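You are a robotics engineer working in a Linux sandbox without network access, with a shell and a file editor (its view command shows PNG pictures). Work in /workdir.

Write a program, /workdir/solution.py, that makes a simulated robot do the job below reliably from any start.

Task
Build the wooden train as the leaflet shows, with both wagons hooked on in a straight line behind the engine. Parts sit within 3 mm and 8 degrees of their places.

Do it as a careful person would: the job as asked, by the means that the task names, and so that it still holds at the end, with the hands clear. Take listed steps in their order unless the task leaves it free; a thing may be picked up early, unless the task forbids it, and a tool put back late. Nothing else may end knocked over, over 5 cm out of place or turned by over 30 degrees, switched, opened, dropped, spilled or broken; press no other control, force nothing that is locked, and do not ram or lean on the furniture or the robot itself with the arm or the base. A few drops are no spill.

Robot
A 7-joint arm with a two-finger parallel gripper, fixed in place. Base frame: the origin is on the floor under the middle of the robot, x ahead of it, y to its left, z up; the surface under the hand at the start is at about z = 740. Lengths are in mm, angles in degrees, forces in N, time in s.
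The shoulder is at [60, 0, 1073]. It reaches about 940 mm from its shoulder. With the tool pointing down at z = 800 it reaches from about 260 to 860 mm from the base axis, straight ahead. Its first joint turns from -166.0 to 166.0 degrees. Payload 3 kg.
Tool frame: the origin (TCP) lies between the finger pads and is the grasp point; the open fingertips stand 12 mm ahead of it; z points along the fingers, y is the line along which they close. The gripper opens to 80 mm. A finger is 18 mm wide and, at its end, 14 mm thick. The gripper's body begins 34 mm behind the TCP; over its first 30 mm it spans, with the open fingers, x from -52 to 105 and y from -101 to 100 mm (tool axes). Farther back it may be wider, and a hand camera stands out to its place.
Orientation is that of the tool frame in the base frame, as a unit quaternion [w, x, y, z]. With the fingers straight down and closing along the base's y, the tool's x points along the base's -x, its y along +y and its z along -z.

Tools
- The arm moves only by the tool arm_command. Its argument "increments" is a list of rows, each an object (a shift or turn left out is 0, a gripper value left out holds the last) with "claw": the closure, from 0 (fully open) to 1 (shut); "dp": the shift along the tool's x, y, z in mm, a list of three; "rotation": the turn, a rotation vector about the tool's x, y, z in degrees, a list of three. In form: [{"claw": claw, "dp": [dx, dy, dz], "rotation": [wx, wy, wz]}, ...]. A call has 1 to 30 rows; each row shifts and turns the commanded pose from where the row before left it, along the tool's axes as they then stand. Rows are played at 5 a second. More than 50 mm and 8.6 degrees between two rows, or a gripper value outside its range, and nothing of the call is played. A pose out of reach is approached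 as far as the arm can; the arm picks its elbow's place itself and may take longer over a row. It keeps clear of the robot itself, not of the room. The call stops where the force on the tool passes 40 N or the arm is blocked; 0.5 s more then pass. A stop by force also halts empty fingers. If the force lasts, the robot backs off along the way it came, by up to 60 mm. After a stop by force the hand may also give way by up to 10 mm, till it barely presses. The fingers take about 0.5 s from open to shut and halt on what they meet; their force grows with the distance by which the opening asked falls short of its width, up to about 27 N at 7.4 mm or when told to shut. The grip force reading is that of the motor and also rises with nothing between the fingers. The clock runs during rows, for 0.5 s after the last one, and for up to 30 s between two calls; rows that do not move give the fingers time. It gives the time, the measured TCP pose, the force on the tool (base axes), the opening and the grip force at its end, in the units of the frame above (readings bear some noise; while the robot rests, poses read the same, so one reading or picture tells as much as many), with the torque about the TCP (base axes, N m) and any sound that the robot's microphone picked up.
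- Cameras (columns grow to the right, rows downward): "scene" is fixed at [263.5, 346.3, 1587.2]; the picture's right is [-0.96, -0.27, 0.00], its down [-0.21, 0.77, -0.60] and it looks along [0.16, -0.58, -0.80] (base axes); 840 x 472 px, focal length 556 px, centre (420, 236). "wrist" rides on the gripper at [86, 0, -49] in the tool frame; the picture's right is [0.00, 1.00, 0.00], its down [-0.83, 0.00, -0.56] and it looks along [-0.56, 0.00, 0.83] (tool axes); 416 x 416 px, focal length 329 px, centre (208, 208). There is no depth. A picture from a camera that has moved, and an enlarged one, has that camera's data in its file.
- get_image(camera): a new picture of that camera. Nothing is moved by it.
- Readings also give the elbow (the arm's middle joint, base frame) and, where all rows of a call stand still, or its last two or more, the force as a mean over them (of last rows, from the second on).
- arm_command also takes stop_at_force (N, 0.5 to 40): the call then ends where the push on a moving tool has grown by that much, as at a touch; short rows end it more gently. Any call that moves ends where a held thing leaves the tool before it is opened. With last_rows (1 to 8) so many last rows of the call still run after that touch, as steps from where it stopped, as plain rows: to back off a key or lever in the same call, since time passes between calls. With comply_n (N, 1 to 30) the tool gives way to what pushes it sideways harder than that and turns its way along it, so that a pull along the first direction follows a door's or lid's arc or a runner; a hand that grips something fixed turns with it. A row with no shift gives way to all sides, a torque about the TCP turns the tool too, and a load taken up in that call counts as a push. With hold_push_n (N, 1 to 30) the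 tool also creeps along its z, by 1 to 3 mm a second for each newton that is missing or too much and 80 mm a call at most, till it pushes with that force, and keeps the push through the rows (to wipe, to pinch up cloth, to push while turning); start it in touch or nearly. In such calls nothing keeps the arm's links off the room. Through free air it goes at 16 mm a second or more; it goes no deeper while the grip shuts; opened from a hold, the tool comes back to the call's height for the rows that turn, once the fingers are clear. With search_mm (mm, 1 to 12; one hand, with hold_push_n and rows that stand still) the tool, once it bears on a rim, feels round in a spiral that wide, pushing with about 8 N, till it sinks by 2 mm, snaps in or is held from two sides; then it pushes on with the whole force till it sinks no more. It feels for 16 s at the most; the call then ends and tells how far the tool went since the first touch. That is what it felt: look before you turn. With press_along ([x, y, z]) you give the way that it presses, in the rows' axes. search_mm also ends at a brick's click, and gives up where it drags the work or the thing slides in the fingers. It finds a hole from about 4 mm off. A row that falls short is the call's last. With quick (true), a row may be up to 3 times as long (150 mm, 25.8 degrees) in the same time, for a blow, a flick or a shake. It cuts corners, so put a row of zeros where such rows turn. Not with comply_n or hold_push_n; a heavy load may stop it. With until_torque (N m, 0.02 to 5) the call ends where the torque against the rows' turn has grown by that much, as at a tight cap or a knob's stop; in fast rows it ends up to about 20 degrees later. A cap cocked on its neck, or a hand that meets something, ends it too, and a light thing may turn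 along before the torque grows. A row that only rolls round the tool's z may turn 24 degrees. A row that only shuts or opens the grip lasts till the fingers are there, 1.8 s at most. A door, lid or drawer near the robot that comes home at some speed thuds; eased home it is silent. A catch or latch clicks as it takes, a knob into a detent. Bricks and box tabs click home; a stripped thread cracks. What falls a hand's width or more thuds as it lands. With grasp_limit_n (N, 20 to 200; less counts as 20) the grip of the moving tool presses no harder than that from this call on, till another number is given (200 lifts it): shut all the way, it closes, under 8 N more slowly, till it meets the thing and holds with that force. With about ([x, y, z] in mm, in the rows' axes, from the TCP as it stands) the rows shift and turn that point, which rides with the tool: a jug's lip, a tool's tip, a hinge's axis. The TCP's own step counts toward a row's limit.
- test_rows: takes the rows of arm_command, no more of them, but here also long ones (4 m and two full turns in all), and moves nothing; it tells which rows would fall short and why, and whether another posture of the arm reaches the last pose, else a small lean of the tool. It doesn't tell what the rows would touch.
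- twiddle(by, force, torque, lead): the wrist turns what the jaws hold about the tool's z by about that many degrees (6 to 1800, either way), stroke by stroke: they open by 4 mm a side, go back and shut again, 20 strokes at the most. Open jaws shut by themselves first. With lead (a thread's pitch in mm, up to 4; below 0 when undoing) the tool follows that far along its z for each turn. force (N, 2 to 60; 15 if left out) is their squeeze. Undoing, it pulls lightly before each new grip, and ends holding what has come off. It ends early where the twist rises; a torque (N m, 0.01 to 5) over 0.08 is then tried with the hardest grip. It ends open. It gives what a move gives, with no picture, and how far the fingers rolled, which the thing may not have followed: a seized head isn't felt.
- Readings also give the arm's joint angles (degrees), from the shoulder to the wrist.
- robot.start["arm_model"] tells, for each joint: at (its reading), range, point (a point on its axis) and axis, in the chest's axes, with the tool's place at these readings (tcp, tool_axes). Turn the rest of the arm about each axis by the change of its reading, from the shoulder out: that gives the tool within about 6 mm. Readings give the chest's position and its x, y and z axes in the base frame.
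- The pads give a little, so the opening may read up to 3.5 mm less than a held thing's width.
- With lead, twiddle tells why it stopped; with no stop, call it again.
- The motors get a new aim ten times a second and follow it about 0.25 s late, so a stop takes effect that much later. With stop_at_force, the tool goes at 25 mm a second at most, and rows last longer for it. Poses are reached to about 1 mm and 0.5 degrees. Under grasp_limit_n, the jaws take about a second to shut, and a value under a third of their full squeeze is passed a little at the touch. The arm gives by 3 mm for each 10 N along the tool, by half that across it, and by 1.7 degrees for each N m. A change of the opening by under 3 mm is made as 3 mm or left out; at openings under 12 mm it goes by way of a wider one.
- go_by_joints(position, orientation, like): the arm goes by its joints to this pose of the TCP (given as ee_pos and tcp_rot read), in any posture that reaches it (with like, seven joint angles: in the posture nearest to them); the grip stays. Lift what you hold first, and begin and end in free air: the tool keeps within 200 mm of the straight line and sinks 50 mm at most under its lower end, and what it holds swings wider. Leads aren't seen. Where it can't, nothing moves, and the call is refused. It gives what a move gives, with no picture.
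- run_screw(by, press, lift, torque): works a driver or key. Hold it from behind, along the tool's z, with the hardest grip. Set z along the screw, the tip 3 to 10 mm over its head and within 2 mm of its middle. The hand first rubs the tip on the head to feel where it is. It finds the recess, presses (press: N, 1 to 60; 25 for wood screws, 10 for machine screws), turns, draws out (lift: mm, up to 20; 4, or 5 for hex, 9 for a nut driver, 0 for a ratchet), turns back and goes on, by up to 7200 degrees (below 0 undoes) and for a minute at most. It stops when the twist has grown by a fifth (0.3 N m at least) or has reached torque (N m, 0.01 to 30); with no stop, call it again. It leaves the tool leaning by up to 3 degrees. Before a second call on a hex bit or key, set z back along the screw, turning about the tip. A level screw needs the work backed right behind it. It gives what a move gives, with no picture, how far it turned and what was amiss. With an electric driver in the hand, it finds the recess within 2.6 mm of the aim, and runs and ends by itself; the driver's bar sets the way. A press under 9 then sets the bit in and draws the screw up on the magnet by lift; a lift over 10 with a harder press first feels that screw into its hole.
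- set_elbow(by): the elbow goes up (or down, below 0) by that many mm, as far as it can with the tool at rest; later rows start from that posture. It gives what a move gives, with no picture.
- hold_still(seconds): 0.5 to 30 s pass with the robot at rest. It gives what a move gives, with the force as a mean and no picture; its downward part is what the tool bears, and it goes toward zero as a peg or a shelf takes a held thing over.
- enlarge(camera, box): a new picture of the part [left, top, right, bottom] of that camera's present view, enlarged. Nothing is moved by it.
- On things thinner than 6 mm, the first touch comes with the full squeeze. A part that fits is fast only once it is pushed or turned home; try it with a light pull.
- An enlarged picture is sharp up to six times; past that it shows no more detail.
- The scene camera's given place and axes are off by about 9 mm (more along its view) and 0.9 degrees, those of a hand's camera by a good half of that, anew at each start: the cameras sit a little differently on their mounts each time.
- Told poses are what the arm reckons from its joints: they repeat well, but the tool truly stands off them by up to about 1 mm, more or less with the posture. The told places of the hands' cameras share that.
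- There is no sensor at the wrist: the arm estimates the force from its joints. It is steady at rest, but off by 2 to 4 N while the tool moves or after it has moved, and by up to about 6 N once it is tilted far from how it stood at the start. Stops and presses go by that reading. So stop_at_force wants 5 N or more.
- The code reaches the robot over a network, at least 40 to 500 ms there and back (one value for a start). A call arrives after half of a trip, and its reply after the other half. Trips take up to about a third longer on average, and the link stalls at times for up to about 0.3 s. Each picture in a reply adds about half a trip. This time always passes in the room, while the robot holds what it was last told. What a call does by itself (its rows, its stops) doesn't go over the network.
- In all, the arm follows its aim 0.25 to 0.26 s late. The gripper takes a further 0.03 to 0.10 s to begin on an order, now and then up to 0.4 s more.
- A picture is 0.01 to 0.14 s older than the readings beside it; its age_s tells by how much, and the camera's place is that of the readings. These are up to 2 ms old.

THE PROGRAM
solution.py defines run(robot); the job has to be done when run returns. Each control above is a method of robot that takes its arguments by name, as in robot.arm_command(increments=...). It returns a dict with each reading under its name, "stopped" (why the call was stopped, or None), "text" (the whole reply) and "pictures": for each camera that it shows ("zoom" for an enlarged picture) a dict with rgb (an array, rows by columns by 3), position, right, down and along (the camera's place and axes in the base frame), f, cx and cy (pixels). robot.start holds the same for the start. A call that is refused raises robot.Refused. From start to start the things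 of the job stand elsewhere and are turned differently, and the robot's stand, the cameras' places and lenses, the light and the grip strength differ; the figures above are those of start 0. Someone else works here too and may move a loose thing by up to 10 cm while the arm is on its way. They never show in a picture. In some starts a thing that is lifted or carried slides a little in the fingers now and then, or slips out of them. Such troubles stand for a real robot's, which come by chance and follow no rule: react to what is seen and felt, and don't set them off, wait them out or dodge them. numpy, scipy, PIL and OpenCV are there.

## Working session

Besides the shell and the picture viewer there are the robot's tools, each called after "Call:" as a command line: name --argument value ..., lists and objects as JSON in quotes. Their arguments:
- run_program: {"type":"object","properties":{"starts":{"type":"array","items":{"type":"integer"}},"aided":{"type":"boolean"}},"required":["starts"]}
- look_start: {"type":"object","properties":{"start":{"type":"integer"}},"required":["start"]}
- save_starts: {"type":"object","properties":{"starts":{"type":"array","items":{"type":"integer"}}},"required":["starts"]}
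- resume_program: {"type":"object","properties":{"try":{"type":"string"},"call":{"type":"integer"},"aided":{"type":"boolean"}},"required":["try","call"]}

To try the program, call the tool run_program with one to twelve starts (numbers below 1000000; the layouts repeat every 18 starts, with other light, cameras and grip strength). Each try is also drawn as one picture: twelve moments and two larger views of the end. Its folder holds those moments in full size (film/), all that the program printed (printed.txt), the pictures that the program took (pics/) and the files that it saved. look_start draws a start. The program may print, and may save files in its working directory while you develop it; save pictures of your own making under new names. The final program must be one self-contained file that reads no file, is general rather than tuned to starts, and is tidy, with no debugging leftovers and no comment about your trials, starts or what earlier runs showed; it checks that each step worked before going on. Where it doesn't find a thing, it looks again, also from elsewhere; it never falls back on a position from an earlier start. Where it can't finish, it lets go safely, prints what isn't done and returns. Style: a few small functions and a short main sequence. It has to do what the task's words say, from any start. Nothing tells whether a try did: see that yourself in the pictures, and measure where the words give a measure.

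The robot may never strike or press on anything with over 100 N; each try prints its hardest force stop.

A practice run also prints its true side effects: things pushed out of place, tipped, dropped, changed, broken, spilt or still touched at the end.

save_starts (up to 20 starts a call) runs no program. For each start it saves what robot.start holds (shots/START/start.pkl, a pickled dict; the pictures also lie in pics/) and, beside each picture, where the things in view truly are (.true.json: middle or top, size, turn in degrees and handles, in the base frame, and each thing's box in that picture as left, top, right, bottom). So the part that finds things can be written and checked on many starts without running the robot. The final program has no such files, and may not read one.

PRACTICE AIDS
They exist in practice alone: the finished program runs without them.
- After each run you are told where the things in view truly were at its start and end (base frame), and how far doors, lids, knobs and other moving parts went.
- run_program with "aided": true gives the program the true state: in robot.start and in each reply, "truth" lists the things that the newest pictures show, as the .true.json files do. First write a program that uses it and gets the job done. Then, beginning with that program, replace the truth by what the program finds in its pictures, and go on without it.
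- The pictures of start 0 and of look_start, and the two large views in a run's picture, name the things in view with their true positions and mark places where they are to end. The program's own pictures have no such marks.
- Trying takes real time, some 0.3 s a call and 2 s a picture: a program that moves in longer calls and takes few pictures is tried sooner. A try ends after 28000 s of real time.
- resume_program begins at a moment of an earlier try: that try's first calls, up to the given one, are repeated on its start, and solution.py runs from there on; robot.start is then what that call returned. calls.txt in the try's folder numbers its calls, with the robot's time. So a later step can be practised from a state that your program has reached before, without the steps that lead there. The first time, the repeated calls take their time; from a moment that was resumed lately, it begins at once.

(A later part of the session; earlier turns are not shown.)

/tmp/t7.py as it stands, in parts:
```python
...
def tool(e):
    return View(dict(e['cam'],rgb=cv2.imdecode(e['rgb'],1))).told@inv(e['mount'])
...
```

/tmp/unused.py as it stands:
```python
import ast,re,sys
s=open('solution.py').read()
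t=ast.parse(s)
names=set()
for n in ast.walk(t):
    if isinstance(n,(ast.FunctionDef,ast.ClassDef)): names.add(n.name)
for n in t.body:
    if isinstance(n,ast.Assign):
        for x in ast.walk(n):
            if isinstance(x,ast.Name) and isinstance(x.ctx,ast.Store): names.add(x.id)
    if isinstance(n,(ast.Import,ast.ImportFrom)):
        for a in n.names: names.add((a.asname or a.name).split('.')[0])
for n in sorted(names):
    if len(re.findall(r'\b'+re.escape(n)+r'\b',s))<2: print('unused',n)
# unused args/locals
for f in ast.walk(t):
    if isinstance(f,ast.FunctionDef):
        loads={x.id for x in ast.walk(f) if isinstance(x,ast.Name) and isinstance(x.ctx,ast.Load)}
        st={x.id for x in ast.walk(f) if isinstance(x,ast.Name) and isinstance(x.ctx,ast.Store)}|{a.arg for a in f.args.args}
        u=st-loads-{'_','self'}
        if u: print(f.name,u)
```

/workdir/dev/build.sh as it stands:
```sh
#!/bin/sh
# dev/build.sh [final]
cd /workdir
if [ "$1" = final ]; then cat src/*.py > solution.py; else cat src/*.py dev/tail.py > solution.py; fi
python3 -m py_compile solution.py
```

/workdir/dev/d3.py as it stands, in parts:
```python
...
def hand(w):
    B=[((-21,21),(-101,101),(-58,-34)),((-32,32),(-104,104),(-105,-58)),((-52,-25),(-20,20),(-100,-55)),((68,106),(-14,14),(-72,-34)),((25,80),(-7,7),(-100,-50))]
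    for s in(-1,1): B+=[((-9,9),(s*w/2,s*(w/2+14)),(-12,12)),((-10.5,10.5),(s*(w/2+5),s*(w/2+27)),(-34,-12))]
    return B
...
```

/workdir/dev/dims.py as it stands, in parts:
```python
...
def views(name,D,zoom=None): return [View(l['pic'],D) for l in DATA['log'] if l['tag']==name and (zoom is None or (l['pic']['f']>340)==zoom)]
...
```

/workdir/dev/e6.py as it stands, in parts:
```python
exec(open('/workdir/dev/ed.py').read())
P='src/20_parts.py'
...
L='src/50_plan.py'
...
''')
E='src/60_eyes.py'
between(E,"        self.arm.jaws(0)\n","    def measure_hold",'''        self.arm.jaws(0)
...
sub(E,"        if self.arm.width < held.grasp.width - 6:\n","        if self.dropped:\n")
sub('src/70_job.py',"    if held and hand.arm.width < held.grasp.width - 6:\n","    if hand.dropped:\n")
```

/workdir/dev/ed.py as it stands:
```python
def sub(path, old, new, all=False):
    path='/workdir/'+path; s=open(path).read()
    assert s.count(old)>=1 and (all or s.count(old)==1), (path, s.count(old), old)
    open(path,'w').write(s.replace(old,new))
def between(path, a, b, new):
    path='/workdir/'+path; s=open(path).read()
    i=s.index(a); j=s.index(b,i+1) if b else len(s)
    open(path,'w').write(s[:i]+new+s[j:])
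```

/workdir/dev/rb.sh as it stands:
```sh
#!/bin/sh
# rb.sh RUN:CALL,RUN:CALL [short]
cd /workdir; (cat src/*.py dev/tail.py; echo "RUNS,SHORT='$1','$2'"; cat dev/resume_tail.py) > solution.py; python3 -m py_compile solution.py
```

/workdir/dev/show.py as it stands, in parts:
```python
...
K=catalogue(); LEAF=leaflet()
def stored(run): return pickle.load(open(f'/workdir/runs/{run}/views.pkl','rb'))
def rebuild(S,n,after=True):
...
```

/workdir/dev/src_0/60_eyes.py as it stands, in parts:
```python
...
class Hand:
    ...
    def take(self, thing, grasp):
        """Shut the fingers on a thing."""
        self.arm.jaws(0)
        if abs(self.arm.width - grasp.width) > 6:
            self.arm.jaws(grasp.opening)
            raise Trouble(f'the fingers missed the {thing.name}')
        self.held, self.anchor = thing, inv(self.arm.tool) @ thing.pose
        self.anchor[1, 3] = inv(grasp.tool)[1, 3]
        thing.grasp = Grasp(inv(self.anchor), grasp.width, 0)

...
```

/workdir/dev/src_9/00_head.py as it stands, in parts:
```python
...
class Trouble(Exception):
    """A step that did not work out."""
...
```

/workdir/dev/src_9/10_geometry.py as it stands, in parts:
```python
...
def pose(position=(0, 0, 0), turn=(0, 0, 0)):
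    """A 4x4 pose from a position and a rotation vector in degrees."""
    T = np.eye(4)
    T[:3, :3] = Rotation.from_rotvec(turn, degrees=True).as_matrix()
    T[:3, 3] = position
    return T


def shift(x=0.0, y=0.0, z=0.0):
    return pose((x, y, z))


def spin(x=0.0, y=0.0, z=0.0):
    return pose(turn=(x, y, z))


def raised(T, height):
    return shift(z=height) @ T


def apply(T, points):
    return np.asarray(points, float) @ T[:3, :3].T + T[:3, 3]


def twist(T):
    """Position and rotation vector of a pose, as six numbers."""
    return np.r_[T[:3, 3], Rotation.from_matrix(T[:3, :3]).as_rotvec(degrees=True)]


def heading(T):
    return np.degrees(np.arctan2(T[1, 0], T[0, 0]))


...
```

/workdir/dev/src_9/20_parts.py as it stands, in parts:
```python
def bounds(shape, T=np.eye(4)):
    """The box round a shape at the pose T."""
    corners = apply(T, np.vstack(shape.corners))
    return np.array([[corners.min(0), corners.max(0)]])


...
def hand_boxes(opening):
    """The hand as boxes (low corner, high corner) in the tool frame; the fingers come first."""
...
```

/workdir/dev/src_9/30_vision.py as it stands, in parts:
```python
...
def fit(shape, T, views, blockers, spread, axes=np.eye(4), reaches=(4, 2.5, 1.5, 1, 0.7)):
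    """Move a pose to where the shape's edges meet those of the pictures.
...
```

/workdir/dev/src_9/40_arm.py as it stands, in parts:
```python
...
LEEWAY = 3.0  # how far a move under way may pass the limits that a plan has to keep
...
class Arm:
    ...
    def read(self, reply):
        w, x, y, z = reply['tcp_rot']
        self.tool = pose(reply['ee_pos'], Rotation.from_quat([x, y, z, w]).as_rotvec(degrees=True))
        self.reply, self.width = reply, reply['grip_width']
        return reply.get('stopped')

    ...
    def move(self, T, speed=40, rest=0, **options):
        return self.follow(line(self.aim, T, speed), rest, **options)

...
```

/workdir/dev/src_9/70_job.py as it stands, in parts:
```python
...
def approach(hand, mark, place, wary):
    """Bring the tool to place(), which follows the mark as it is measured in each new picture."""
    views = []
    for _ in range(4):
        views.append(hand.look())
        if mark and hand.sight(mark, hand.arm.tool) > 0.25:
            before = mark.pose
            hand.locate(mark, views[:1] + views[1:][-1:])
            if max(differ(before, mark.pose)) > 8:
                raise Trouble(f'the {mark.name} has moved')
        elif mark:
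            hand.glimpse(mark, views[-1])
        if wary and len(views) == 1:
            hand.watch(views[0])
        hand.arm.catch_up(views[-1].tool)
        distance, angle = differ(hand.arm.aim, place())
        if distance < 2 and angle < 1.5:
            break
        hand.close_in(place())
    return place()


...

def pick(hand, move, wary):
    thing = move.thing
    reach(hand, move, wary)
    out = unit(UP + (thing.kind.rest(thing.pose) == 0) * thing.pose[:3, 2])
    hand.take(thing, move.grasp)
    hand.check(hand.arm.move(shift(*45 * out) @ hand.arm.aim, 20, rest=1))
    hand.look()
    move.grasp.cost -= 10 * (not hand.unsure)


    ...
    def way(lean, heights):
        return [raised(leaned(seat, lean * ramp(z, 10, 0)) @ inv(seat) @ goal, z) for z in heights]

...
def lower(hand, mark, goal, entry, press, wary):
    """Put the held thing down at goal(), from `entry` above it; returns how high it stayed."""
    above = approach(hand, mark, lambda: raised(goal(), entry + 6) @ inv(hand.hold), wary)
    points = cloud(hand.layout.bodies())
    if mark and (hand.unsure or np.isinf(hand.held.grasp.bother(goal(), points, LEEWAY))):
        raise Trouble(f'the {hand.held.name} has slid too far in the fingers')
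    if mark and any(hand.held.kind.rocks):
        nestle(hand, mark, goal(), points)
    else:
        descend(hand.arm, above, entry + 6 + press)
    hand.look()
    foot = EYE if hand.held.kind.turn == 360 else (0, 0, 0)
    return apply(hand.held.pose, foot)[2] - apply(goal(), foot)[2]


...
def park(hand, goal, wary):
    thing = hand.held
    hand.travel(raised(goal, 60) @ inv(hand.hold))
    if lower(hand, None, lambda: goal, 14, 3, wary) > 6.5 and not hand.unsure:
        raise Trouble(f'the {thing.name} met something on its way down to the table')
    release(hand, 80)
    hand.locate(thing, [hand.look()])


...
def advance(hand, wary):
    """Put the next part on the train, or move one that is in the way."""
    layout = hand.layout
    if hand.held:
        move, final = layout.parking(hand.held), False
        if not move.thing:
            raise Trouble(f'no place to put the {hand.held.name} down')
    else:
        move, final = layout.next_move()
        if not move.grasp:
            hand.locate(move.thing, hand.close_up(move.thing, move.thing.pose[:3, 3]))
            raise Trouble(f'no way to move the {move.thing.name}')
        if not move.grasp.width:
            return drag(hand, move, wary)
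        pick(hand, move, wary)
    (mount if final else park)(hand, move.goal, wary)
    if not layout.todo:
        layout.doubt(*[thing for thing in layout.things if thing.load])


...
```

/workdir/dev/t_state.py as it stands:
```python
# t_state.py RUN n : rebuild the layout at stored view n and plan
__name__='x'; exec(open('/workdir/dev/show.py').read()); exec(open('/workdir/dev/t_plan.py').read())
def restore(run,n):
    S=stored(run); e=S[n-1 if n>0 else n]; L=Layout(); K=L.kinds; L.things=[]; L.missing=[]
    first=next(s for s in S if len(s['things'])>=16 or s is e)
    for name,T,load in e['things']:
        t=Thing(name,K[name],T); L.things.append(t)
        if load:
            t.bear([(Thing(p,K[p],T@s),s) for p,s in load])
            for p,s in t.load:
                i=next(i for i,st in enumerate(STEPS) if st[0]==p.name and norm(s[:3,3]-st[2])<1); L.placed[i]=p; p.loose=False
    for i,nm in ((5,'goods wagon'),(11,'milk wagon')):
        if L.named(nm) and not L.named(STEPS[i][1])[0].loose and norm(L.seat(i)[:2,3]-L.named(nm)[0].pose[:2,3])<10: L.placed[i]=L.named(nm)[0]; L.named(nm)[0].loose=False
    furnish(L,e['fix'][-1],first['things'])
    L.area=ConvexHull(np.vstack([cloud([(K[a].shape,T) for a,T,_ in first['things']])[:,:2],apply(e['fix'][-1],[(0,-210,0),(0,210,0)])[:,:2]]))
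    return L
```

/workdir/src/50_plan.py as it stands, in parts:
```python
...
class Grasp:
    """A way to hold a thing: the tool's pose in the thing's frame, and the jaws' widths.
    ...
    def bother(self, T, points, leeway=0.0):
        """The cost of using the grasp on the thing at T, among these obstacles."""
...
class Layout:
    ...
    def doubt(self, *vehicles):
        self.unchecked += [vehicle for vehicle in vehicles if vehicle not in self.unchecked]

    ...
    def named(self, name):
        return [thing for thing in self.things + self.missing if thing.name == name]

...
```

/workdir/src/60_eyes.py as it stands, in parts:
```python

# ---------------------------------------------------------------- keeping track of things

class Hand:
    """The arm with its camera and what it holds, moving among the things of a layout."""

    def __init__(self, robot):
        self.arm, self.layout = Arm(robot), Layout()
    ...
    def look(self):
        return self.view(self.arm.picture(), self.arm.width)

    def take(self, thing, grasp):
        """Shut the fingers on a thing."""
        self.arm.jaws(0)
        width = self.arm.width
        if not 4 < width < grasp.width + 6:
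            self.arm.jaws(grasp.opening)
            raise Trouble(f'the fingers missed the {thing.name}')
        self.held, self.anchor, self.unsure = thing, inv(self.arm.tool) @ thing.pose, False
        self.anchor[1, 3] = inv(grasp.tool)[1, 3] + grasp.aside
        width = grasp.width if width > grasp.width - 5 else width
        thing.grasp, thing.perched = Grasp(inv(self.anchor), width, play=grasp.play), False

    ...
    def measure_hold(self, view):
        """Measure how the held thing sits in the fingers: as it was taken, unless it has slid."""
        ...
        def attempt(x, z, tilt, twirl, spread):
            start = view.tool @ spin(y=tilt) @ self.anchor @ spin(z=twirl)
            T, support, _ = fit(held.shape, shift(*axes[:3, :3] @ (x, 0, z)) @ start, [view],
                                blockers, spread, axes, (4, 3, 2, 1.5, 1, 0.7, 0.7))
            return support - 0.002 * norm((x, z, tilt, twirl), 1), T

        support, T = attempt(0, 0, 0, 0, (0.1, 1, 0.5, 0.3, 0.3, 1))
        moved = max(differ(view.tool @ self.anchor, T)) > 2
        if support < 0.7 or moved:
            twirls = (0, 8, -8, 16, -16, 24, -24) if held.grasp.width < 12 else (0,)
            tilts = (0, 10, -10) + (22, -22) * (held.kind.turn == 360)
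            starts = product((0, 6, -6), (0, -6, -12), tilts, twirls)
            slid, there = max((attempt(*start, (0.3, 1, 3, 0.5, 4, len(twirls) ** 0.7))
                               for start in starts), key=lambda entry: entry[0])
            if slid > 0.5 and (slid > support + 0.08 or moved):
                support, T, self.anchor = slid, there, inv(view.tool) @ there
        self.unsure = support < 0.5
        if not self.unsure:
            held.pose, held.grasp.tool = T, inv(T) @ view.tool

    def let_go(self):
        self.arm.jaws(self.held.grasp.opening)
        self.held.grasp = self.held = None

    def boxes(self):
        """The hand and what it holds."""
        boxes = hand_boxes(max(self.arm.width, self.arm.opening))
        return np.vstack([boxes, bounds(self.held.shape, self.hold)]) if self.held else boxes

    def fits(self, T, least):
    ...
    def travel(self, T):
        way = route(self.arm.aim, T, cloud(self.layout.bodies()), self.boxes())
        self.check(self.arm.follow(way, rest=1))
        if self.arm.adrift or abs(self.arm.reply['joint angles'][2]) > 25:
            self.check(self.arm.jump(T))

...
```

```bash
cd /workdir; cat > /tmp/e3.py <<'E'
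exec(open('/workdir/dev/ed.py').read())
sub('src/60_eyes.py','''        if support < 0.7 or moved:
            twirls = (0, 8, -8, 16, -16, 24, -24) if held.grasp.width < 12 else (0,)
            tilts = (0, 10, -10) + (22, -22) * (held.kind.turn == 360)
            starts = product((0, 6, -6), (0, -6, -12), tilts, twirls)
            slid, there = max((attempt(*start, (0.3, 1, 3, 0.5, 4, len(twirls) ** 0.7))
                               for start in starts), key=lambda entry: entry[0])
            if slid > 0.5 and (slid > support + 0.08 or moved):
                support, T, self.anchor = slid, there, inv(view.tool) @ there
''','''        twirls = (0, 8, -8, 16, -16, 24, -24) if held.grasp.width < 12 else (0,)
        near = product((0, 6, -6), (0, -6, -12), (0, 10, -10), twirls)
        far = product([0], range(0, -43, -6), (0, 11, -11, 22, -22), twirls)
        for starts in (near, far) if held.kind.turn == 360 else [near]:
            if support < 0.7 or moved:
                slid, there = max((attempt(*start, (0.3, 1, 3, 0.5, 4, len(twirls) ** 0.7))
                                   for start in starts), key=lambda entry: entry[0])
                if slid > 0.5 and (slid > support + 0.08 or moved):
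                    support, T, self.anchor, moved = slid, there, inv(view.tool) @ there, False
''')
sub('src/60_eyes.py','''        self.held.grasp = self.held = None

    def boxes(self):
        """The hand and what it holds."""
        boxes = hand_boxes(max(self.arm.width, self.arm.opening))
        return np.vstack([boxes, bounds(self.held.shape, self.hold)]) if self.held else boxes
''','''        self.held.grasp, self.held, self.unsure = None, None, False

    def boxes(self):
        """The hand and what it holds, with room for that to sag if its hold is unsure."""
        boxes = hand_boxes(max(self.arm.width, self.arm.opening))
        sag = self.unsure * np.array([(-10, -10, 0), (10, 10, SAG)])
        return np.vstack([boxes, bounds(self.held.shape, self.hold) + sag]) if self.held else boxes
''')
sub('src/60_eyes.py','''        self.held, self.anchor, self.unsure = thing, inv(self.arm.tool) @ thing.pose, False
''','''        self.held, self.anchor = thing, inv(self.arm.tool) @ thing.pose
''')
sub('src/60_eyes.py','''# ---------------------------------------------------------------- keeping track of things

''','''# ---------------------------------------------------------------- keeping track of things

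SAG = 35  # how far a thing may slide down in the fingers and still be held


''')
sub('src/70_job.py','''        views.append(hand.look())
        if mark and hand.sight''','''        views.append(hand.look())
        if mark and hand.unsure:
            raise Trouble(f'the {hand.held.name} has slid too far in the fingers')
        if mark and hand.sight''')
sub('src/70_job.py','''    if mark and (hand.unsure or np.isinf(hand.held.grasp.bother(goal(), points, LEEWAY))):
        raise Trouble(f'the {hand.held.name} has slid too far in the fingers')
''','''    if mark and np.isinf(hand.held.grasp.bother(goal(), points, LEEWAY)):
        raise Trouble(f'the {hand.held.name} cannot be seated as it is held now')
''')
sub('src/70_job.py','''    thing = hand.held
    hand.travel(raised(goal, 60) @ inv(hand.hold))
    if lower(hand, None, lambda: goal, 14, 3, wary) > 6.5 and not hand.unsure:
''','''    thing = hand.held
    hand.travel(raised(goal, 60 + SAG * hand.unsure) @ inv(hand.hold))
    if lower(hand, None, lambda: goal, 14 + SAG * hand.unsure, 3, wary) > 6.5 and not hand.unsure:
''')
E
python3 /tmp/e3.py; cat > /tmp/t11.py <<'E'
import sys; A=sys.argv[1:]; sys.argv=sys.argv[:1]
exec(open('/workdir/dev/t_state.py').read())
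for a in A:
  run,ns=a.split(':'); S=stored(run)
  for n in map(int,ns.split(',')):
    view,B,H,e=rebuild(S,n,False)
    h=Hand.__new__(Hand); h.layout=restore(run,n); h.held=h.layout.named(e['held'])[0]; h.anchor=e['hold']
    h.arm=type('A',(),dict(width=e['width'],opening=0))(); h.held.grasp=Grasp(inv(e['hold']),e['width'])
    t0=time.time(); h.measure_hold(view)
    print(run,n,h.unsure,twist(inv(e['hold'])@h.hold).round(1),'grip at',h.held.grasp.tool[:3,3].round(),f'{time.time()-t0:.0f}s', h.boxes()[-1].round().tolist())
E
timeout 500 python3 /tmp/t11.py 089_start105:83,84,85,87,90 088_start105:81,82
```

```text
089_start105 83 True [ 0. -0. -0. -0. -0. -0.] grip at [ 0.  0. 60.] 13s [[-77.0, -78.0, -25.0], [80.0, 80.0, 95.0]]
089_start105 84 True [ 0. -0. -0. -0. -0. -0.] grip at [ 0.  0. 60.] 14s [[-77.0, -78.0, -25.0], [80.0, 80.0, 95.0]]
089_start105 85 True [ 0. -0. -0. -0. -0. -0.] grip at [ 0.  0. 60.] 18s [[-77.0, -78.0, -25.0], [80.0, 80.0, 95.0]]
089_start105 87 False [  3.5   3.8 -18.4  -0.1   0.9   0.3] grip at [-4. -4. 78.] 16s [[-73.0, -68.0, -7.0], [65.0, 70.0, 79.0]]
089_start105 90 True [ 0. -0. -0. -0. -0. -0.] grip at [ 0.  0. 60.] 13s [[-77.0, -78.0, -25.0], [80.0, 80.0, 95.0]]
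088_start105 81 False [-0.   0.   0.3  0.   0.2  0. ] grip at [-0. -0. 60.] 0s [[-88.0, -36.0, -25.0], [87.0, 36.0, 61.0]]
088_start105 82 False [-25.2   0.3   5.5  -1.2  23.2  -6.9] grip at [ 1. -0. 60.] 14s [[-98.0, -42.0, -39.0], [62.0, 41.0, 78.0]]
```

```bash
cd /workdir; cat > /tmp/t10.py <<'E'
import sys; sys.argv=sys.argv[:1]
exec(open('/workdir/dev/t_state.py').read())
run='089_start105'; S=stored(run)
for n in (83,90):
    view,B,H,e=rebuild(S,n,False); shape=K['goods wagon'].shape; anchor=e['hold']
    axes = spin(z=heading(spin(z=-90) @ view.tool @ spin(z=90)))
    def attempt(x, z, tilt, twirl, spread):
        start = view.tool @ spin(y=tilt) @ anchor @ spin(z=twirl)
        T, support, _ = fit(shape, shift(*axes[:3, :3] @ (x, 0, z)) @ start, [view],
                            B, spread, axes, (4, 3, 2, 1.5, 1, 0.7, 0.7))
        return round(float(support),2), (x,z,tilt,twirl), twist(inv(anchor)@inv(view.tool)@T).round().tolist(), apply(inv(view.tool)@T,(0,0,85)).round(1).tolist()
    for sp in ((0.3,1,3,0.5,4,7**0.7),(3,1,3,0.5,4,7**0.7)):
        t0=time.time()
        R=[attempt(*s,sp) for s in product((0,6,-6),range(-12,-43,-6),(0,11,-11),(0,8,-8))]
        print(n,sp[0],round(time.time()-t0),len(R)); [print('  ',r) for r in sorted(R,reverse=True)[:5]]
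E
timeout 300 python3 /tmp/t10.py
```

```text
83 0.3 5 162
   (0.57, (6, -30, 0, 0), [5.0, 5.0, -30.0, 0.0, 0.0, 2.0], [-6.7, -0.6, 4.8])
   (0.44, (0, -30, -11, 0), [7.0, 6.0, -29.0, 4.0, -5.0, 1.0], [0.1, -0.1, 4.0])
   (0.4, (6, -30, 0, 8), [5.0, 4.0, -30.0, 1.0, -1.0, 6.0], [-4.5, 0.1, 5.1])
   (0.38, (6, -36, -11, 0), [11.0, 11.0, -35.0, 6.0, -5.0, 1.0], [-3.4, -0.7, 10.3])
   (0.35, (6, -36, 0, 0), [5.0, 5.0, -35.0, 1.0, 1.0, 2.0], [-6.2, -1.2, 9.8])
83 3 5 162
   (0.57, (6, -30, 0, 0), [5.0, 5.0, -30.0, -0.0, 0.0, 2.0], [-7.0, -0.5, 4.9])
   (0.46, (0, -30, -11, 0), [7.0, 6.0, -29.0, 3.0, -4.0, 1.0], [-1.2, -0.2, 4.5])
   (0.4, (6, -30, 0, 8), [5.0, 4.0, -30.0, 1.0, -1.0, 6.0], [-4.5, 0.0, 5.1])
   (0.38, (6, -36, -11, 0), [11.0, 11.0, -35.0, 6.0, -5.0, 1.0], [-3.5, -0.7, 10.5])
   (0.35, (6, -36, 0, 0), [5.0, 5.0, -35.0, 1.0, 1.0, 2.0], [-6.6, -1.1, 10.0])
90 0.3 5 162
   (0.7, (6, -18, 0, 0), [4.0, 4.0, -19.0, -1.0, 1.0, 0.0], [-6.5, 0.0, -6.3])
   (0.43, (0, -12, 0, 0), [2.0, 3.0, -16.0, 1.0, 1.0, 1.0], [-2.4, -1.2, -9.0])
   (0.39, (6, -24, 0, 0), [4.0, 4.0, -22.0, 0.0, 0.0, 0.0], [-5.5, -0.1, -3.1])
   (0.35, (0, -18, -11, 0), [6.0, 6.0, -17.0, 4.0, -4.0, 0.0], [1.0, -0.0, -7.4])
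   (0.35, (0, -24, -11, 0), [8.0, 7.0, -22.0, 5.0, -6.0, 0.0], [2.0, 0.6, -2.4])
90 3 5 162
   (0.71, (6, -18, 0, 0), [4.0, 4.0, -19.0, -1.0, 1.0, 0.0], [-6.6, 0.0, -6.3])
   (0.58, (0, -12, 0, 0), [3.0, 3.0, -18.0, -1.0, 1.0, 0.0], [-5.6, -0.2, -7.5])
   (0.39, (6, -24, 0, 0), [4.0, 4.0, -22.0, 0.0, -0.0, 0.0], [-5.5, -0.1, -3.1])
   (0.37, (0, -18, -11, 0), [6.0, 6.0, -18.0, 4.0, -4.0, 0.0], [0.2, 0.1, -7.1])
   (0.36, (0, -24, -11, 0), [8.0, 7.0, -22.0, 5.0, -6.0, 0.0], [1.2, 0.8, -2.3])
```

```bash
cd /workdir; for r in 089_start107 083_start91; do awk '/MOVE 14 churn seat/{f=1} /MOVE 15/{f=0} f' runs/$r/log.txt | grep "MOVE\|hold\|jaws\|lowered" | cut -c1-170; done; grep -h "hold v" runs/08[3-9]_*/log.txt | grep -o "sup [0-9.]*" | awk '{print int($2*20)/20}' | sort -n | uniq -c | tr '\n' ';'
```

```text
[396 t730] MOVE 14 churn seat cost 10 grip [0.0, 0.0, 32.0] 26 p13 a0 from [-8.0, 658.0, 772.0, -64.0, 0.0, -0.0] to [15.0, 661.0, 802.0, -65.0, -0.0, -0.0]
[397 t732]   jaws 39.0 38.7 0.1
[405 t749]   jaws 0 24.7 39.4
[407 t750]   hold v156 [-0.0, 0.0, 0.0, -0.0, -0.0, 0.0]  sup 0.51/0.46 n 28 sh 0.40 w 24.7
[409 t754]   hold v157 [-0.1, -0.4, -0.7, -0.1, 0.1, 0.1]  sup 0.52/0.50 n 28 sh 0.40 w 24.7
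[411 t757]   hold v158 [-0.1, -0.4, -0.7, -0.1, 0.1, 0.1]  hidden
[413 t761]   hold v159 [-0.1, -0.4, -0.7, -0.1, 0.1, 0.1]  hidden
[413 t761]   lowered True churn [0.9, 0.2, -0.9, 0.1, -0.2, 0.2]
[414 t763]   jaws 39.0 38.7 0.1
[409 t702] MOVE 14 churn seat cost 10 grip [0.0, 0.0, 32.0] 26 p13 a0 from [-45.0, 406.0, 772.0, -46.0, 0.0, -0.0] to [-39.0, 735.0, 803.0, -41.0, 0.0, -0.0]
[410 t704]   jaws 39.0 38.9 0.0
[420 t721]   jaws 0 24.9 28.7
[422 t723]   hold v163 [-0.0, 0.0, -0.0, -0.0, -0.0, 0.0]  sup 0.52/0.47 n 28 sh 0.61 w 24.9
[424 t727]   hold v164 [0.1, 0.1, 0.7, -0.2, -0.1, 0.1]  sup 0.68/0.59 n 28 sh 0.61 w 24.9
[426 t729]   hold v165 [0.1, 0.1, 0.7, -0.2, -0.1, 0.1]  hidden
[428 t733]   hold v166 [0.1, 0.1, 0.7, -0.2, -0.1, 0.1]  hidden
[428 t733]   lowered True churn [0.4, 0.8, 0.0, 0.3, 0.0, 0.1]
[429 t734]   jaws 39.0 38.9 0.0
     16 0.25;     48 0.3;     16 0.35;     11 0.4;      6 0.45;      3 0.5;      1 0.55;      5 0.6;     34 0.65;    195 0.7;    379 0.75;    212 0.8;    200 0.85;    210 0.9;    248 0.95;    145 1;
```

```bash
cd /workdir; K=1 C=4 timeout 200 python3 dev/m.py 089_start107:155,156r,156,157 083_start91:162,163r,163,164; grep -n "churn" src/20_parts.py; awk '/MOVE 1[234] churn seat/{f=1;c=0} /hold v/{if(f&&c<2){match($0,/sup [0-9.]*/); printf "%s ", substr($0,RSTART+4,RLENGTH-4); c++}} /MOVE 15/{f=0; print ""}' runs/08[3-9]_*/log.txt | head -30
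```

```text
161:    churn = turned('white', [(11.2, 0), (13.1, 1.9), (13.1, 29.8), (7.7, 39)],
187:        'churn': Kind('white', churn, 0, grips(AROUND, 26, (27, 32)),
0.77 0.73 0.80 0.77 0.77 0.82 




0.74 0.78 0.76 0.81 0.76 0.75 0.52 0.68 
0.77 0.78 0.73 0.76 0.77 0.80 
0.75 0.79 0.77 0.76 0.81 0.81 
0.75 0.72 0.70 0.74 




0.80 0.84 0.78 0.77 0.77 0.80 
0.77 0.78 0.81 0.70 0.89 0.86 
0.79 0.83 0.80 0.78 0.80 0.66 0.71 0.71 
0.80 0.75 0.78 0.67 0.74 0.73 
0.75 0.72 0.75 0.68 0.73 0.76 


0.78 0.79 0.82 0.82 0.79 0.80 
0.78 0.74 0.77 0.76 0.76 0.78 
0.77 0.78 0.76 0.75 0.76 0.85 
0.76 0.78 0.77 0.77 0.71 0.72 
0.75 0.75 0.82 0.69 0.73 0.81 
0.74 0.79 0.82 0.81 0.71 0.71 
0.75 0.75 0.74 0.77 0.79 0.79 
0.74 0.70 0.76 0.78 0.75 0.76 
0.72 0.75 0.76 0.86 0.51 0.52 
0.76 0.74 0.79 0.73 0.79 0.75 
```

View /workdir/dev/a.png

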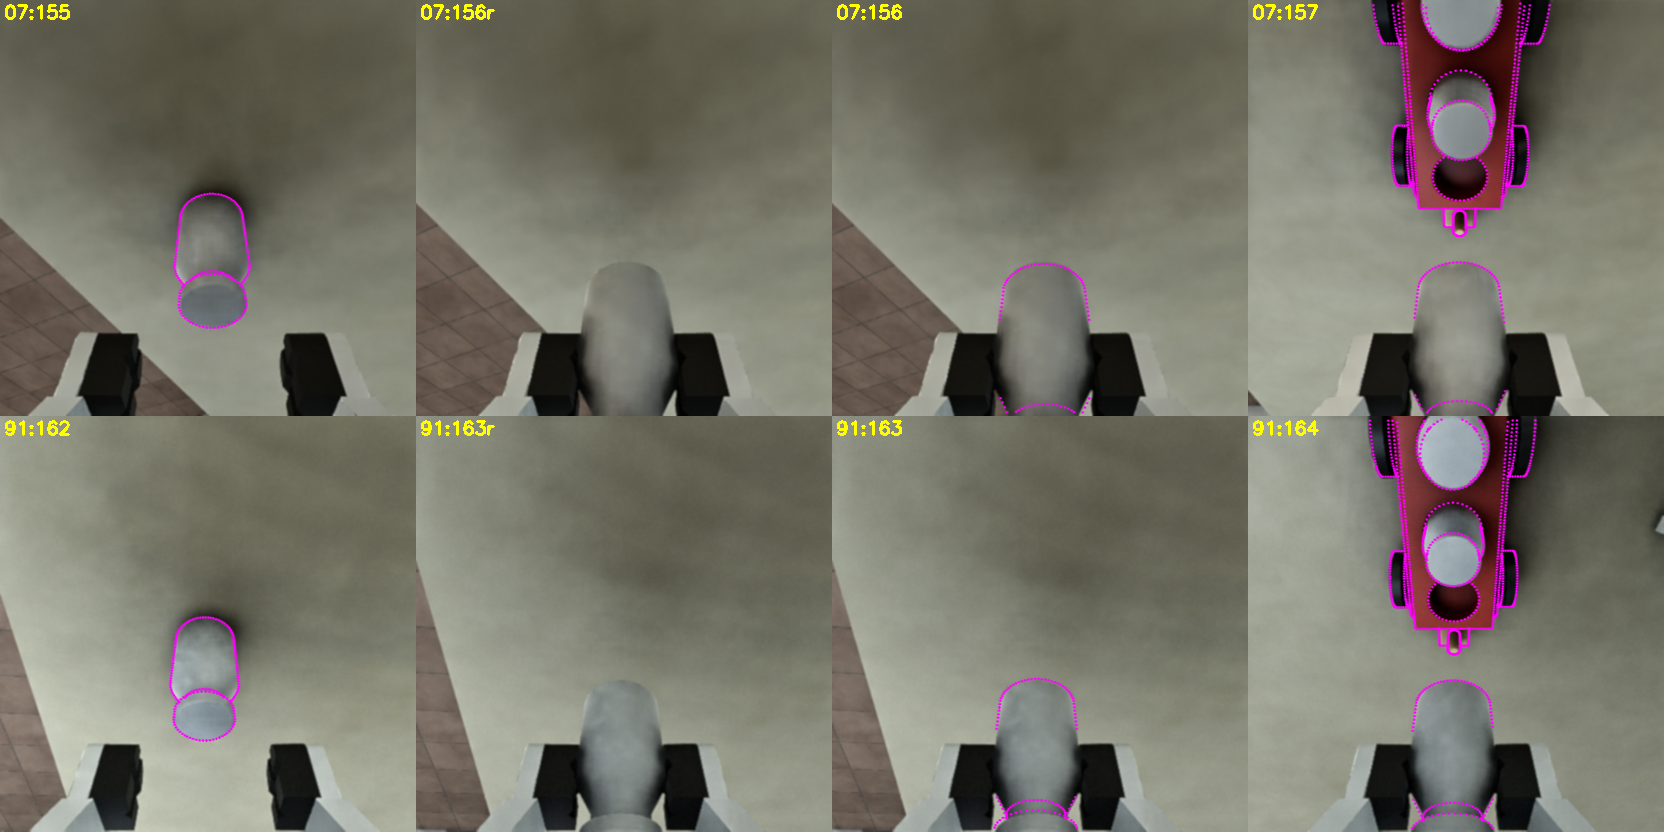

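```bash
cd /workdir; cat > /tmp/e4.py <<'E'
exec(open('/workdir/dev/ed.py').read())
sub('src/60_eyes.py','''        twirls = (0, 8, -8, 16, -16, 24, -24) if held.grasp.width < 12 else (0,)
        near = product((0, 6, -6), (0, -6, -12), (0, 10, -10), twirls)
        far = product([0], range(0, -43, -6), (0, 11, -11, 22, -22), twirls)
        for starts in (near, far) if held.kind.turn == 360 else [near]:
            if support < 0.7 or moved:
                slid, there = max((attempt(*start, (0.3, 1, 3, 0.5, 4, len(twirls) ** 0.7))
                                   for start in starts), key=lambda entry: entry[0])
                if slid > 0.5 and (slid > support + 0.08 or moved):
                    support, T, self.anchor, moved = slid, there, inv(view.tool) @ there, False
        self.unsure = support < 0.5
''','''        if support < 0.7 or moved:
            twirls = (0, 8, -8, 16, -16, 24, -24) if held.grasp.width < 12 else (0,)
            starts = product((0, 6, -6), (0, -6, -12), (0, 10, -10), twirls)
            slid, there = max((attempt(*start, (0.3, 1, 3, 0.5, 4, len(twirls) ** 0.7))
                               for start in starts), key=lambda entry: entry[0])
            if slid > 0.5 and (slid > support + 0.08 or moved):
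                support, T, self.anchor = slid, there, inv(view.tool) @ there
        self.unsure = support < (0.4 if held.kind.colour == 'white' and not moved else 0.5)
''')
sub('src/70_job.py','''        pick(hand, move, wary)
    (mount if final else park)(hand, move.goal, wary)
''','''        pick(hand, move, wary)
        if hand.unsure and final:
            return advance(hand, wary)
    (mount if final else park)(hand, move.goal, wary)
''')
sub('src/70_job.py','''    """Put the next part on the train, or move one that is in the way."""
''','''    """Put the next part on the train, or move one that is in the way or is badly held."""
''')
E
python3 /tmp/e4.py; cat dev/resume_tail.py; sed -n 196,212p runs/089_start105/calls.txt
```

```text
# ======== resume: restore the state of RUN at CALL
def furnish(L,leaf,things=()):
    L.fixtures[1:]=background(leaf); sp,w=L.fixtures[1]
    L.fixtures[1]=sp,w@shift(max(0,max((inv(w)@T)[0,3]+130 for T in [t.pose for t in L.things]+[x[1] for x in things])))
_init=Hand.__init__
def _restored(h,robot):
    def when(r,c): return float(next(l for l in open(f'/workdir/runs/{r}/calls.txt') if l.split()[0]==str(c)).split()[1])
    RUN,CALL=min(((x.split(':')[0],int(x.split(':')[1])) for x in RUNS.split(',')),key=lambda x:abs(when(*x)-robot.start['t']))
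    S=_pk.load(open(f'/workdir/runs/{RUN}/views.pkl','rb')); e=[x for x in S if x['call']<=CALL][-1]
    h.arm,h.layout=Arm(robot),Layout(); _H[0]=h; L=h.layout; K=L.kinds; L.missing=[]
    h.sample=dict(S[0]['cam'],rgb=cv2.imdecode(S[0]['rgb'],1)); h.mount,h.correction,h.tint=e['mount'],e['D'],e['tint']
    h.held,h.anchor,h.unsure=None,None,False; h.middle=np.mean([polar(np.array(s['cam']['position']))[0] for s in S[:10]])
    first=next(s for s in S if len(s['things'])>=16 or s is e)
    for name,T,load in e['things']:
        t=Thing(name,K[name],T); L.things.append(t)
        if load:
            t.bear([(Thing(p,K[p],T@s),s) for p,s in load])
            for p,s in t.load:
                i=next(i for i,st in enumerate(STEPS) if st[0]==p.name and norm(s[:3,3]-st[2])<1); L.placed[i]=p; p.loose=False
    L.missing=[Thing(n,K[n]) for n in e['missing']]
    for i,nm in ((5,'goods wagon'),(11,'milk wagon')):
        if L.named(nm) and L.named(STEPS[i][1]) and not L.named(STEPS[i][1])[0].loose and norm(L.seat(i)[:2,3]-L.named(nm)[0].pose[:2,3])<10: L.placed[i]=L.named(nm)[0]; L.named(nm)[0].loose=False
    furnish(L,e['fix'][-1],first['things'])
    L.area=ConvexHull(np.vstack([cloud([(K[a].shape,T) for a,T,_ in first['things']])[:,:2],apply(e['fix'][-1],[(0,-210,0),(0,210,0)])[:,:2]]))
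    L.doubt(*L.named('engine'),*[t for t in L.things if t.load]); h.arm.adrift=True; h.rise(110)
Hand.__init__=_restored
if SHORT: Layout.todo=property(lambda s:[i for i in range(int(SHORT)) if i not in s.placed])
196 443.9 s arm_command
197 444.2 s get_image
198 445.6 s arm_command
199 447.6 s arm_command
200 448.0 s get_image
201 450.1 s arm_command
202 455.2 s arm_command
203 460.2 s arm_command
204 462.4 s go_by_joints
205 462.7 s get_image
206 465.1 s arm_command
207 465.4 s get_image
208 470.3 s arm_command
209 471.5 s arm_command
210 473.3 s arm_command
211 473.6 s get_image
212 489.1 s arm_command
```

```bash
cd /workdir; python3 - <<'E'
exec(open('/workdir/dev/ed.py').read())
sub('dev/resume_tail.py','''    L.doubt(*L.named('engine'),''','''    if e['held']:
        t=min(L.named(e['held']),key=lambda t:norm(t.pose[:3,3]-h.arm.tool[:3,3])); t.grasp=Grasp(inv(e['hold']),10 if t.name=='goods wagon' else e['width']); h.held,h.anchor,h.arm.opening=t,e['hold'],0; h.look(); return
    L.doubt(*L.named('engine'),''')
E
dev/rb.sh 089_start105:211 7
```

```text
(no output)
```

Call:
resume_program --try "089_start105" --call 211

```text
start 105: the program ran to its end; ended at 905 s after 207 calls; force stops 0; side effects: none; picture: runs/090_start105/film.png
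truly, at the start (base frame, mm): toy engine middle [405.0, 415.0, 787.0], turned -29.0 degrees; red boiler block middle [228.0, 387.0, 760.0], turned 63.0 degrees; black chimney middle [457.0, 564.0, 762.0], turned -165.0 degrees; yellow steam dome middle [248.0, 501.0, 757.0], turned 44.0 degrees; yellow cab block middle [433.0, 218.0, 762.0], turned 97.0 degrees; black cab roof middle [347.0, 334.0, 748.0], turned -93.0 degrees; goods wagon middle [758.0, 166.0, 788.0], turned -67.0 degrees; orange long block middle [587.0, 417.0, 751.0], turned 51.0 degrees; white round block middle [490.0, 14.0, 751.0], turned -149.0 degrees; teal long block middle [540.0, 232.0, 751.0], turned 110.0 degrees; yellow round block middle [425.0, 96.0, 751.0], turned -171.0 degrees; green plank middle [298.0, 253.0, 746.0], turned -48.0 degrees; milk wagon middle [671.0, 46.0, 767.0], turned -41.0 degrees; toy milk churn middle [384.0, 159.0, 763.0], turned -139.0 degrees; toy milk churn middle [616.0, 327.0, 763.0], turned -96.0 degrees; toy milk churn middle [507.0, 157.0, 763.0], turned -146.0 degrees
truly, at the end (base frame, mm): toy engine middle [407.0, 413.0, 787.0], turned -29.0 degrees; red boiler block middle [377.0, 430.0, 790.0], turned -28.0 degrees; black chimney middle [362.0, 437.0, 818.0], turned -164.0 degrees; yellow steam dome middle [392.0, 421.0, 813.0], turned 16.0 degrees; yellow cab block middle [426.0, 402.0, 792.0], turned 152.0 degrees; black cab roof middle [426.0, 403.0, 821.0], turned -29.0 degrees; goods wagon middle [529.0, 345.0, 788.0], turned -29.0 degrees; white round block middle [490.0, 14.0, 751.0], turned -149.0 degrees; teal long block middle [540.0, 232.0, 751.0], turned 110.0 degrees; yellow round block middle [425.0, 96.0, 751.0], turned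 -171.0 degrees; green plank middle [298.0, 253.0, 746.0], turned -48.0 degrees; milk wagon middle [671.0, 46.0, 767.0], turned -41.0 degrees; toy milk churn middle [384.0, 159.0, 763.0], turned -139.0 degrees; toy milk churn middle [434.0, 237.0, 763.0], turned -101.0 degrees; toy milk churn middle [507.0, 157.0, 763.0], turned -146.0 degrees; orange tail lamp middle [448.0, 507.0, 757.0], turned -107.0 degrees
Trouble: the goods wagon is not where it was.
The dome leans by 7.8 degrees.
The dome leans by 5.8 degrees.
The chimney leans by 8.1 degrees.
The dome leans by 5.4 degrees.
The chimney leans by 3.7 degrees.
The train is built.
done 7 real 375 cpu 85 ['5:the goods wagon is not where it was', 'd!', 'dok', 'c!', 'dok', 'cok']
[]
```

```bash
cd /workdir; W=170 dev/l.sh 090_start105 0 62 | grep -v "find \|travel" | head -42; grep -n "^def standing" -A22 src/35_find.py
```

```text
[1 t474] hold v1 [0,0 0 0 0 0 sup 0.27/0.14 n 190 sh 0.72 w 8.8
[1 t474] parking goods wagon 2 [747.8,191.7,739.9,0,0,60.6]
[3 t489] hold v2 [0,0 0 0 0 0 sup 0.27/0.18 n 190 sh 0.72 w 8.8
[4 t498] close [0 -0.1,40,0,0,0 err [-0.3,-0.1,-0.1,0.1,0.2,0.3]
[5 t498] hold v3 [0,0 0 0 0 0 sup 0.27/0.17 n 190 sh 0.72 w 8.8
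[6 t508] descend 58 TOUCH 33.3 fix [0 0,0,0,0 0] err [0.2,-0.9,-33.4,0.2,0.1,0.1] F [1.7,-1.1,0.6]
[7 t508] hold v4 [0,0 0 0 0 0 sup 0.26/0.19 n 190 sh 0.72 w 8.8
[7 t508] lowered False goods wagon [0.7,-0.9,30.5,-0.3,0,-0.1]
[8 t516] jaws 23.0 22.9 0.1
[9 t518] move [0,0.2,-80,0 0,0 err [-0.5,-0.5,-0.4,0.2,0.1,0.1] F [1.6,-0.5,2.1] 
[10 t518] LOST goods wagon
[10 t518] TROUBLE the goods wagon is not where it was v5 [0.25,0.22] [0.6,0.6]
[11 t520] jaws 80 79.6 0.2
[24 t555] MOVE 5 goods wagon seat cost 2 grip [0,0,60] 10 p13 a0 from [16,715,800,92,0 0] to [36,581,801,-21,0,0
[25 t559] jaws 23.0 22.5 0.1
[28 t567] locate goods wagon v[12] [-0.4,0.1,0.7,0.1,0 0.1] sup/ov [(0.85,0.88),(0.83,0.88)] sh 1.00
[29 t570] close [0.2,0.3,54.3,-0.1,-0.1,-0.1] err [-0.3,0.5,-0.8,0 0 -0.1]
[30 t570] locate goods wagon v[12,13] [0.1,-0.1,0 0.1,-0.1,0] sup/ov [(0.79,0.89),(0.66,0.87)] sh 1.00
[31 t575] descend 49.0 fix [0,-0.1,0,0,-0.1,0 err [-0.8,0.2,-0.3,0 0.1,-0.1] F [0.6,-1,1.2]
[32 t577] jaws 0 9.8 35.7
[33 t578] move [-0.1,0,-45,0,0,0 err [-1,0.2,-0.2,0 0.1,-0.1] F [-0.5,-1.4,-1.1] 
[34 t578] hold v14 [0.1,-0.1,-0.4,-0.2,-0.1,-0.1] sup 0.70/0.70 n 1 sh 0.72 w 9.8
[36 t584] hold v15 [-0.1,-0.4,-0.3,-0.3,0.1,0 sup 0.71/0.71 n 1 sh 0.72 w 9.6
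[36 t584] locate engine v[15] [-0.1,0 -0.4,-0.1,0.3,-0.3] sup/ov [(0.54,0.83),(0.45,0.77)] sh 0.58
[37 t588] close [-76.8,-78.2,112,-0.2,0.1,0.4] err [-0.2,0.6,-0.5,-0.1,-0.1,0]
[38 t588] hold v16 [0,-0.2,-0.3,0,0 0 sup 0.71/0.70 n 190 sh 0.72 w 9.6
[38 t588] glimpse engine 16 [-0.2,0.2,0 0,0 0.2] 1.0 0.05
[39 t597] descend 24.5 TOUCH 5.5 fix [-0.5,0.7,0 0.1,0.3,-0.2] err [-0.7,0.7,-5.5,-0.1,0.2,0.1] F [1.3,-1.3,-0.4]
[40 t597] hold v17 [0,-0.3,-0.2,-0.1,0 0] sup 0.69/0.68 n 190 sh 0.72 w 9.6
[40 t597] lowered True goods wagon [-0.2,0.5,2,-0.2,0.2,0
[41 t604] jaws 23.0 22.6 0.0
[42 t606] move [0,-0.1,-69.5,0 0,0 err [0.2,0.4,0 -0.1,0.1,0.1] F [1.9,-0.9,-0.7] 
[43 t606] locate goods wagon v[18] [0 -0.1,-0.4,0.3,-0.2,0.3] sup/ov [(0.81,0.88),(0.71,0.87)] sh 1.00
[43 t606] hooked True [0.82,0.33]
[50 t623] locate engine v[19,20,21] [0.3,-0.3,0.2,-0.1,-0.3,0.5] sup/ov [(0.69,0.83),(0.39,0.73)] sh 0.97
[50 t623] inspected 21 dome 0.82,chimne 0.64,roof 0.81
[50 t623] parking orange block 52 [672.8,206.7,740,0 0 -161.4]
[50 t623] MOVE 6 orange block PARK cost 52 grip [0,0,16] 40 p13 a0 from [38,674,756,194,12,3] to [19,647,756,0,-12,0]
[51 t634] jaws 53.0 52.6 0.0
[53 t637] locate orange block v[22] [-1.9,1.1,0.3,0 0.1,-1.3] sup/ov [(0.96,0.99)] sh 1.00
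[54 t639] close [-13.2,-1.1,53.1,-0.3,-0.1,1.3] err [0.4,-0.3,-0.5,0.2,-0.2,-0.3]
[55 t639] locate orange block v[22,23] [0,0.1,-0.1,0,0.1,0 sup/ov [(0.93,0.99)] sh 1.00
272:def standing(thing, views, blockers):
273-    """Score and pose of a thing on the table, near to where it was.
274-
275-    A vehicle may have rolled or turned round, and a wagon may be propped up.
276-    """
277-    free, here = open_pixels(views[-1], blockers), thing.kind.grounded(thing.pose)
278-    starts, best = [(here, 0.005)], (0.0, thing.pose)
279-    if thing.kind.turn == 360:
280-        starts += [(here @ shift(x), 0.005) for x in (5, -5, 10, -10, 15, -15)]
281-        starts += [(here @ spin(z=180), 0.005)] * thing.loose
282-        starts += [(propped(here), 0.1)] * (thing.name != 'engine')
283-    for start, margin in starts:
284-        T, support, _ = fit(thing.shape, start, views, blockers, (3, 3, 0.5, 0.1, 0.1, 3),
285-                            reaches=(5, 4, 2.5, 1.5, 1, 0.7))
286-        match = overlap(thing.kind.colour, thing.shape, T, views[-1], free)[0]
287-        if support > 0.4 and match > 0.2 and (support + match) / 2 > best[0] + margin:
288-            best = (support + match) / 2, T
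289-        if support > 0.85 and match > 0.8:
290-            break
291-    return best
292-
293-
294-def coupled(T, seat):
```

```bash
cd /workdir; rm -rf dev/src_10; cp -r src dev/src_10; dev/build.sh final; python3 /tmp/unused.py; awk 'length>100' solution.py | wc -l; dev/build.sh
```

```text
unused run
0
```

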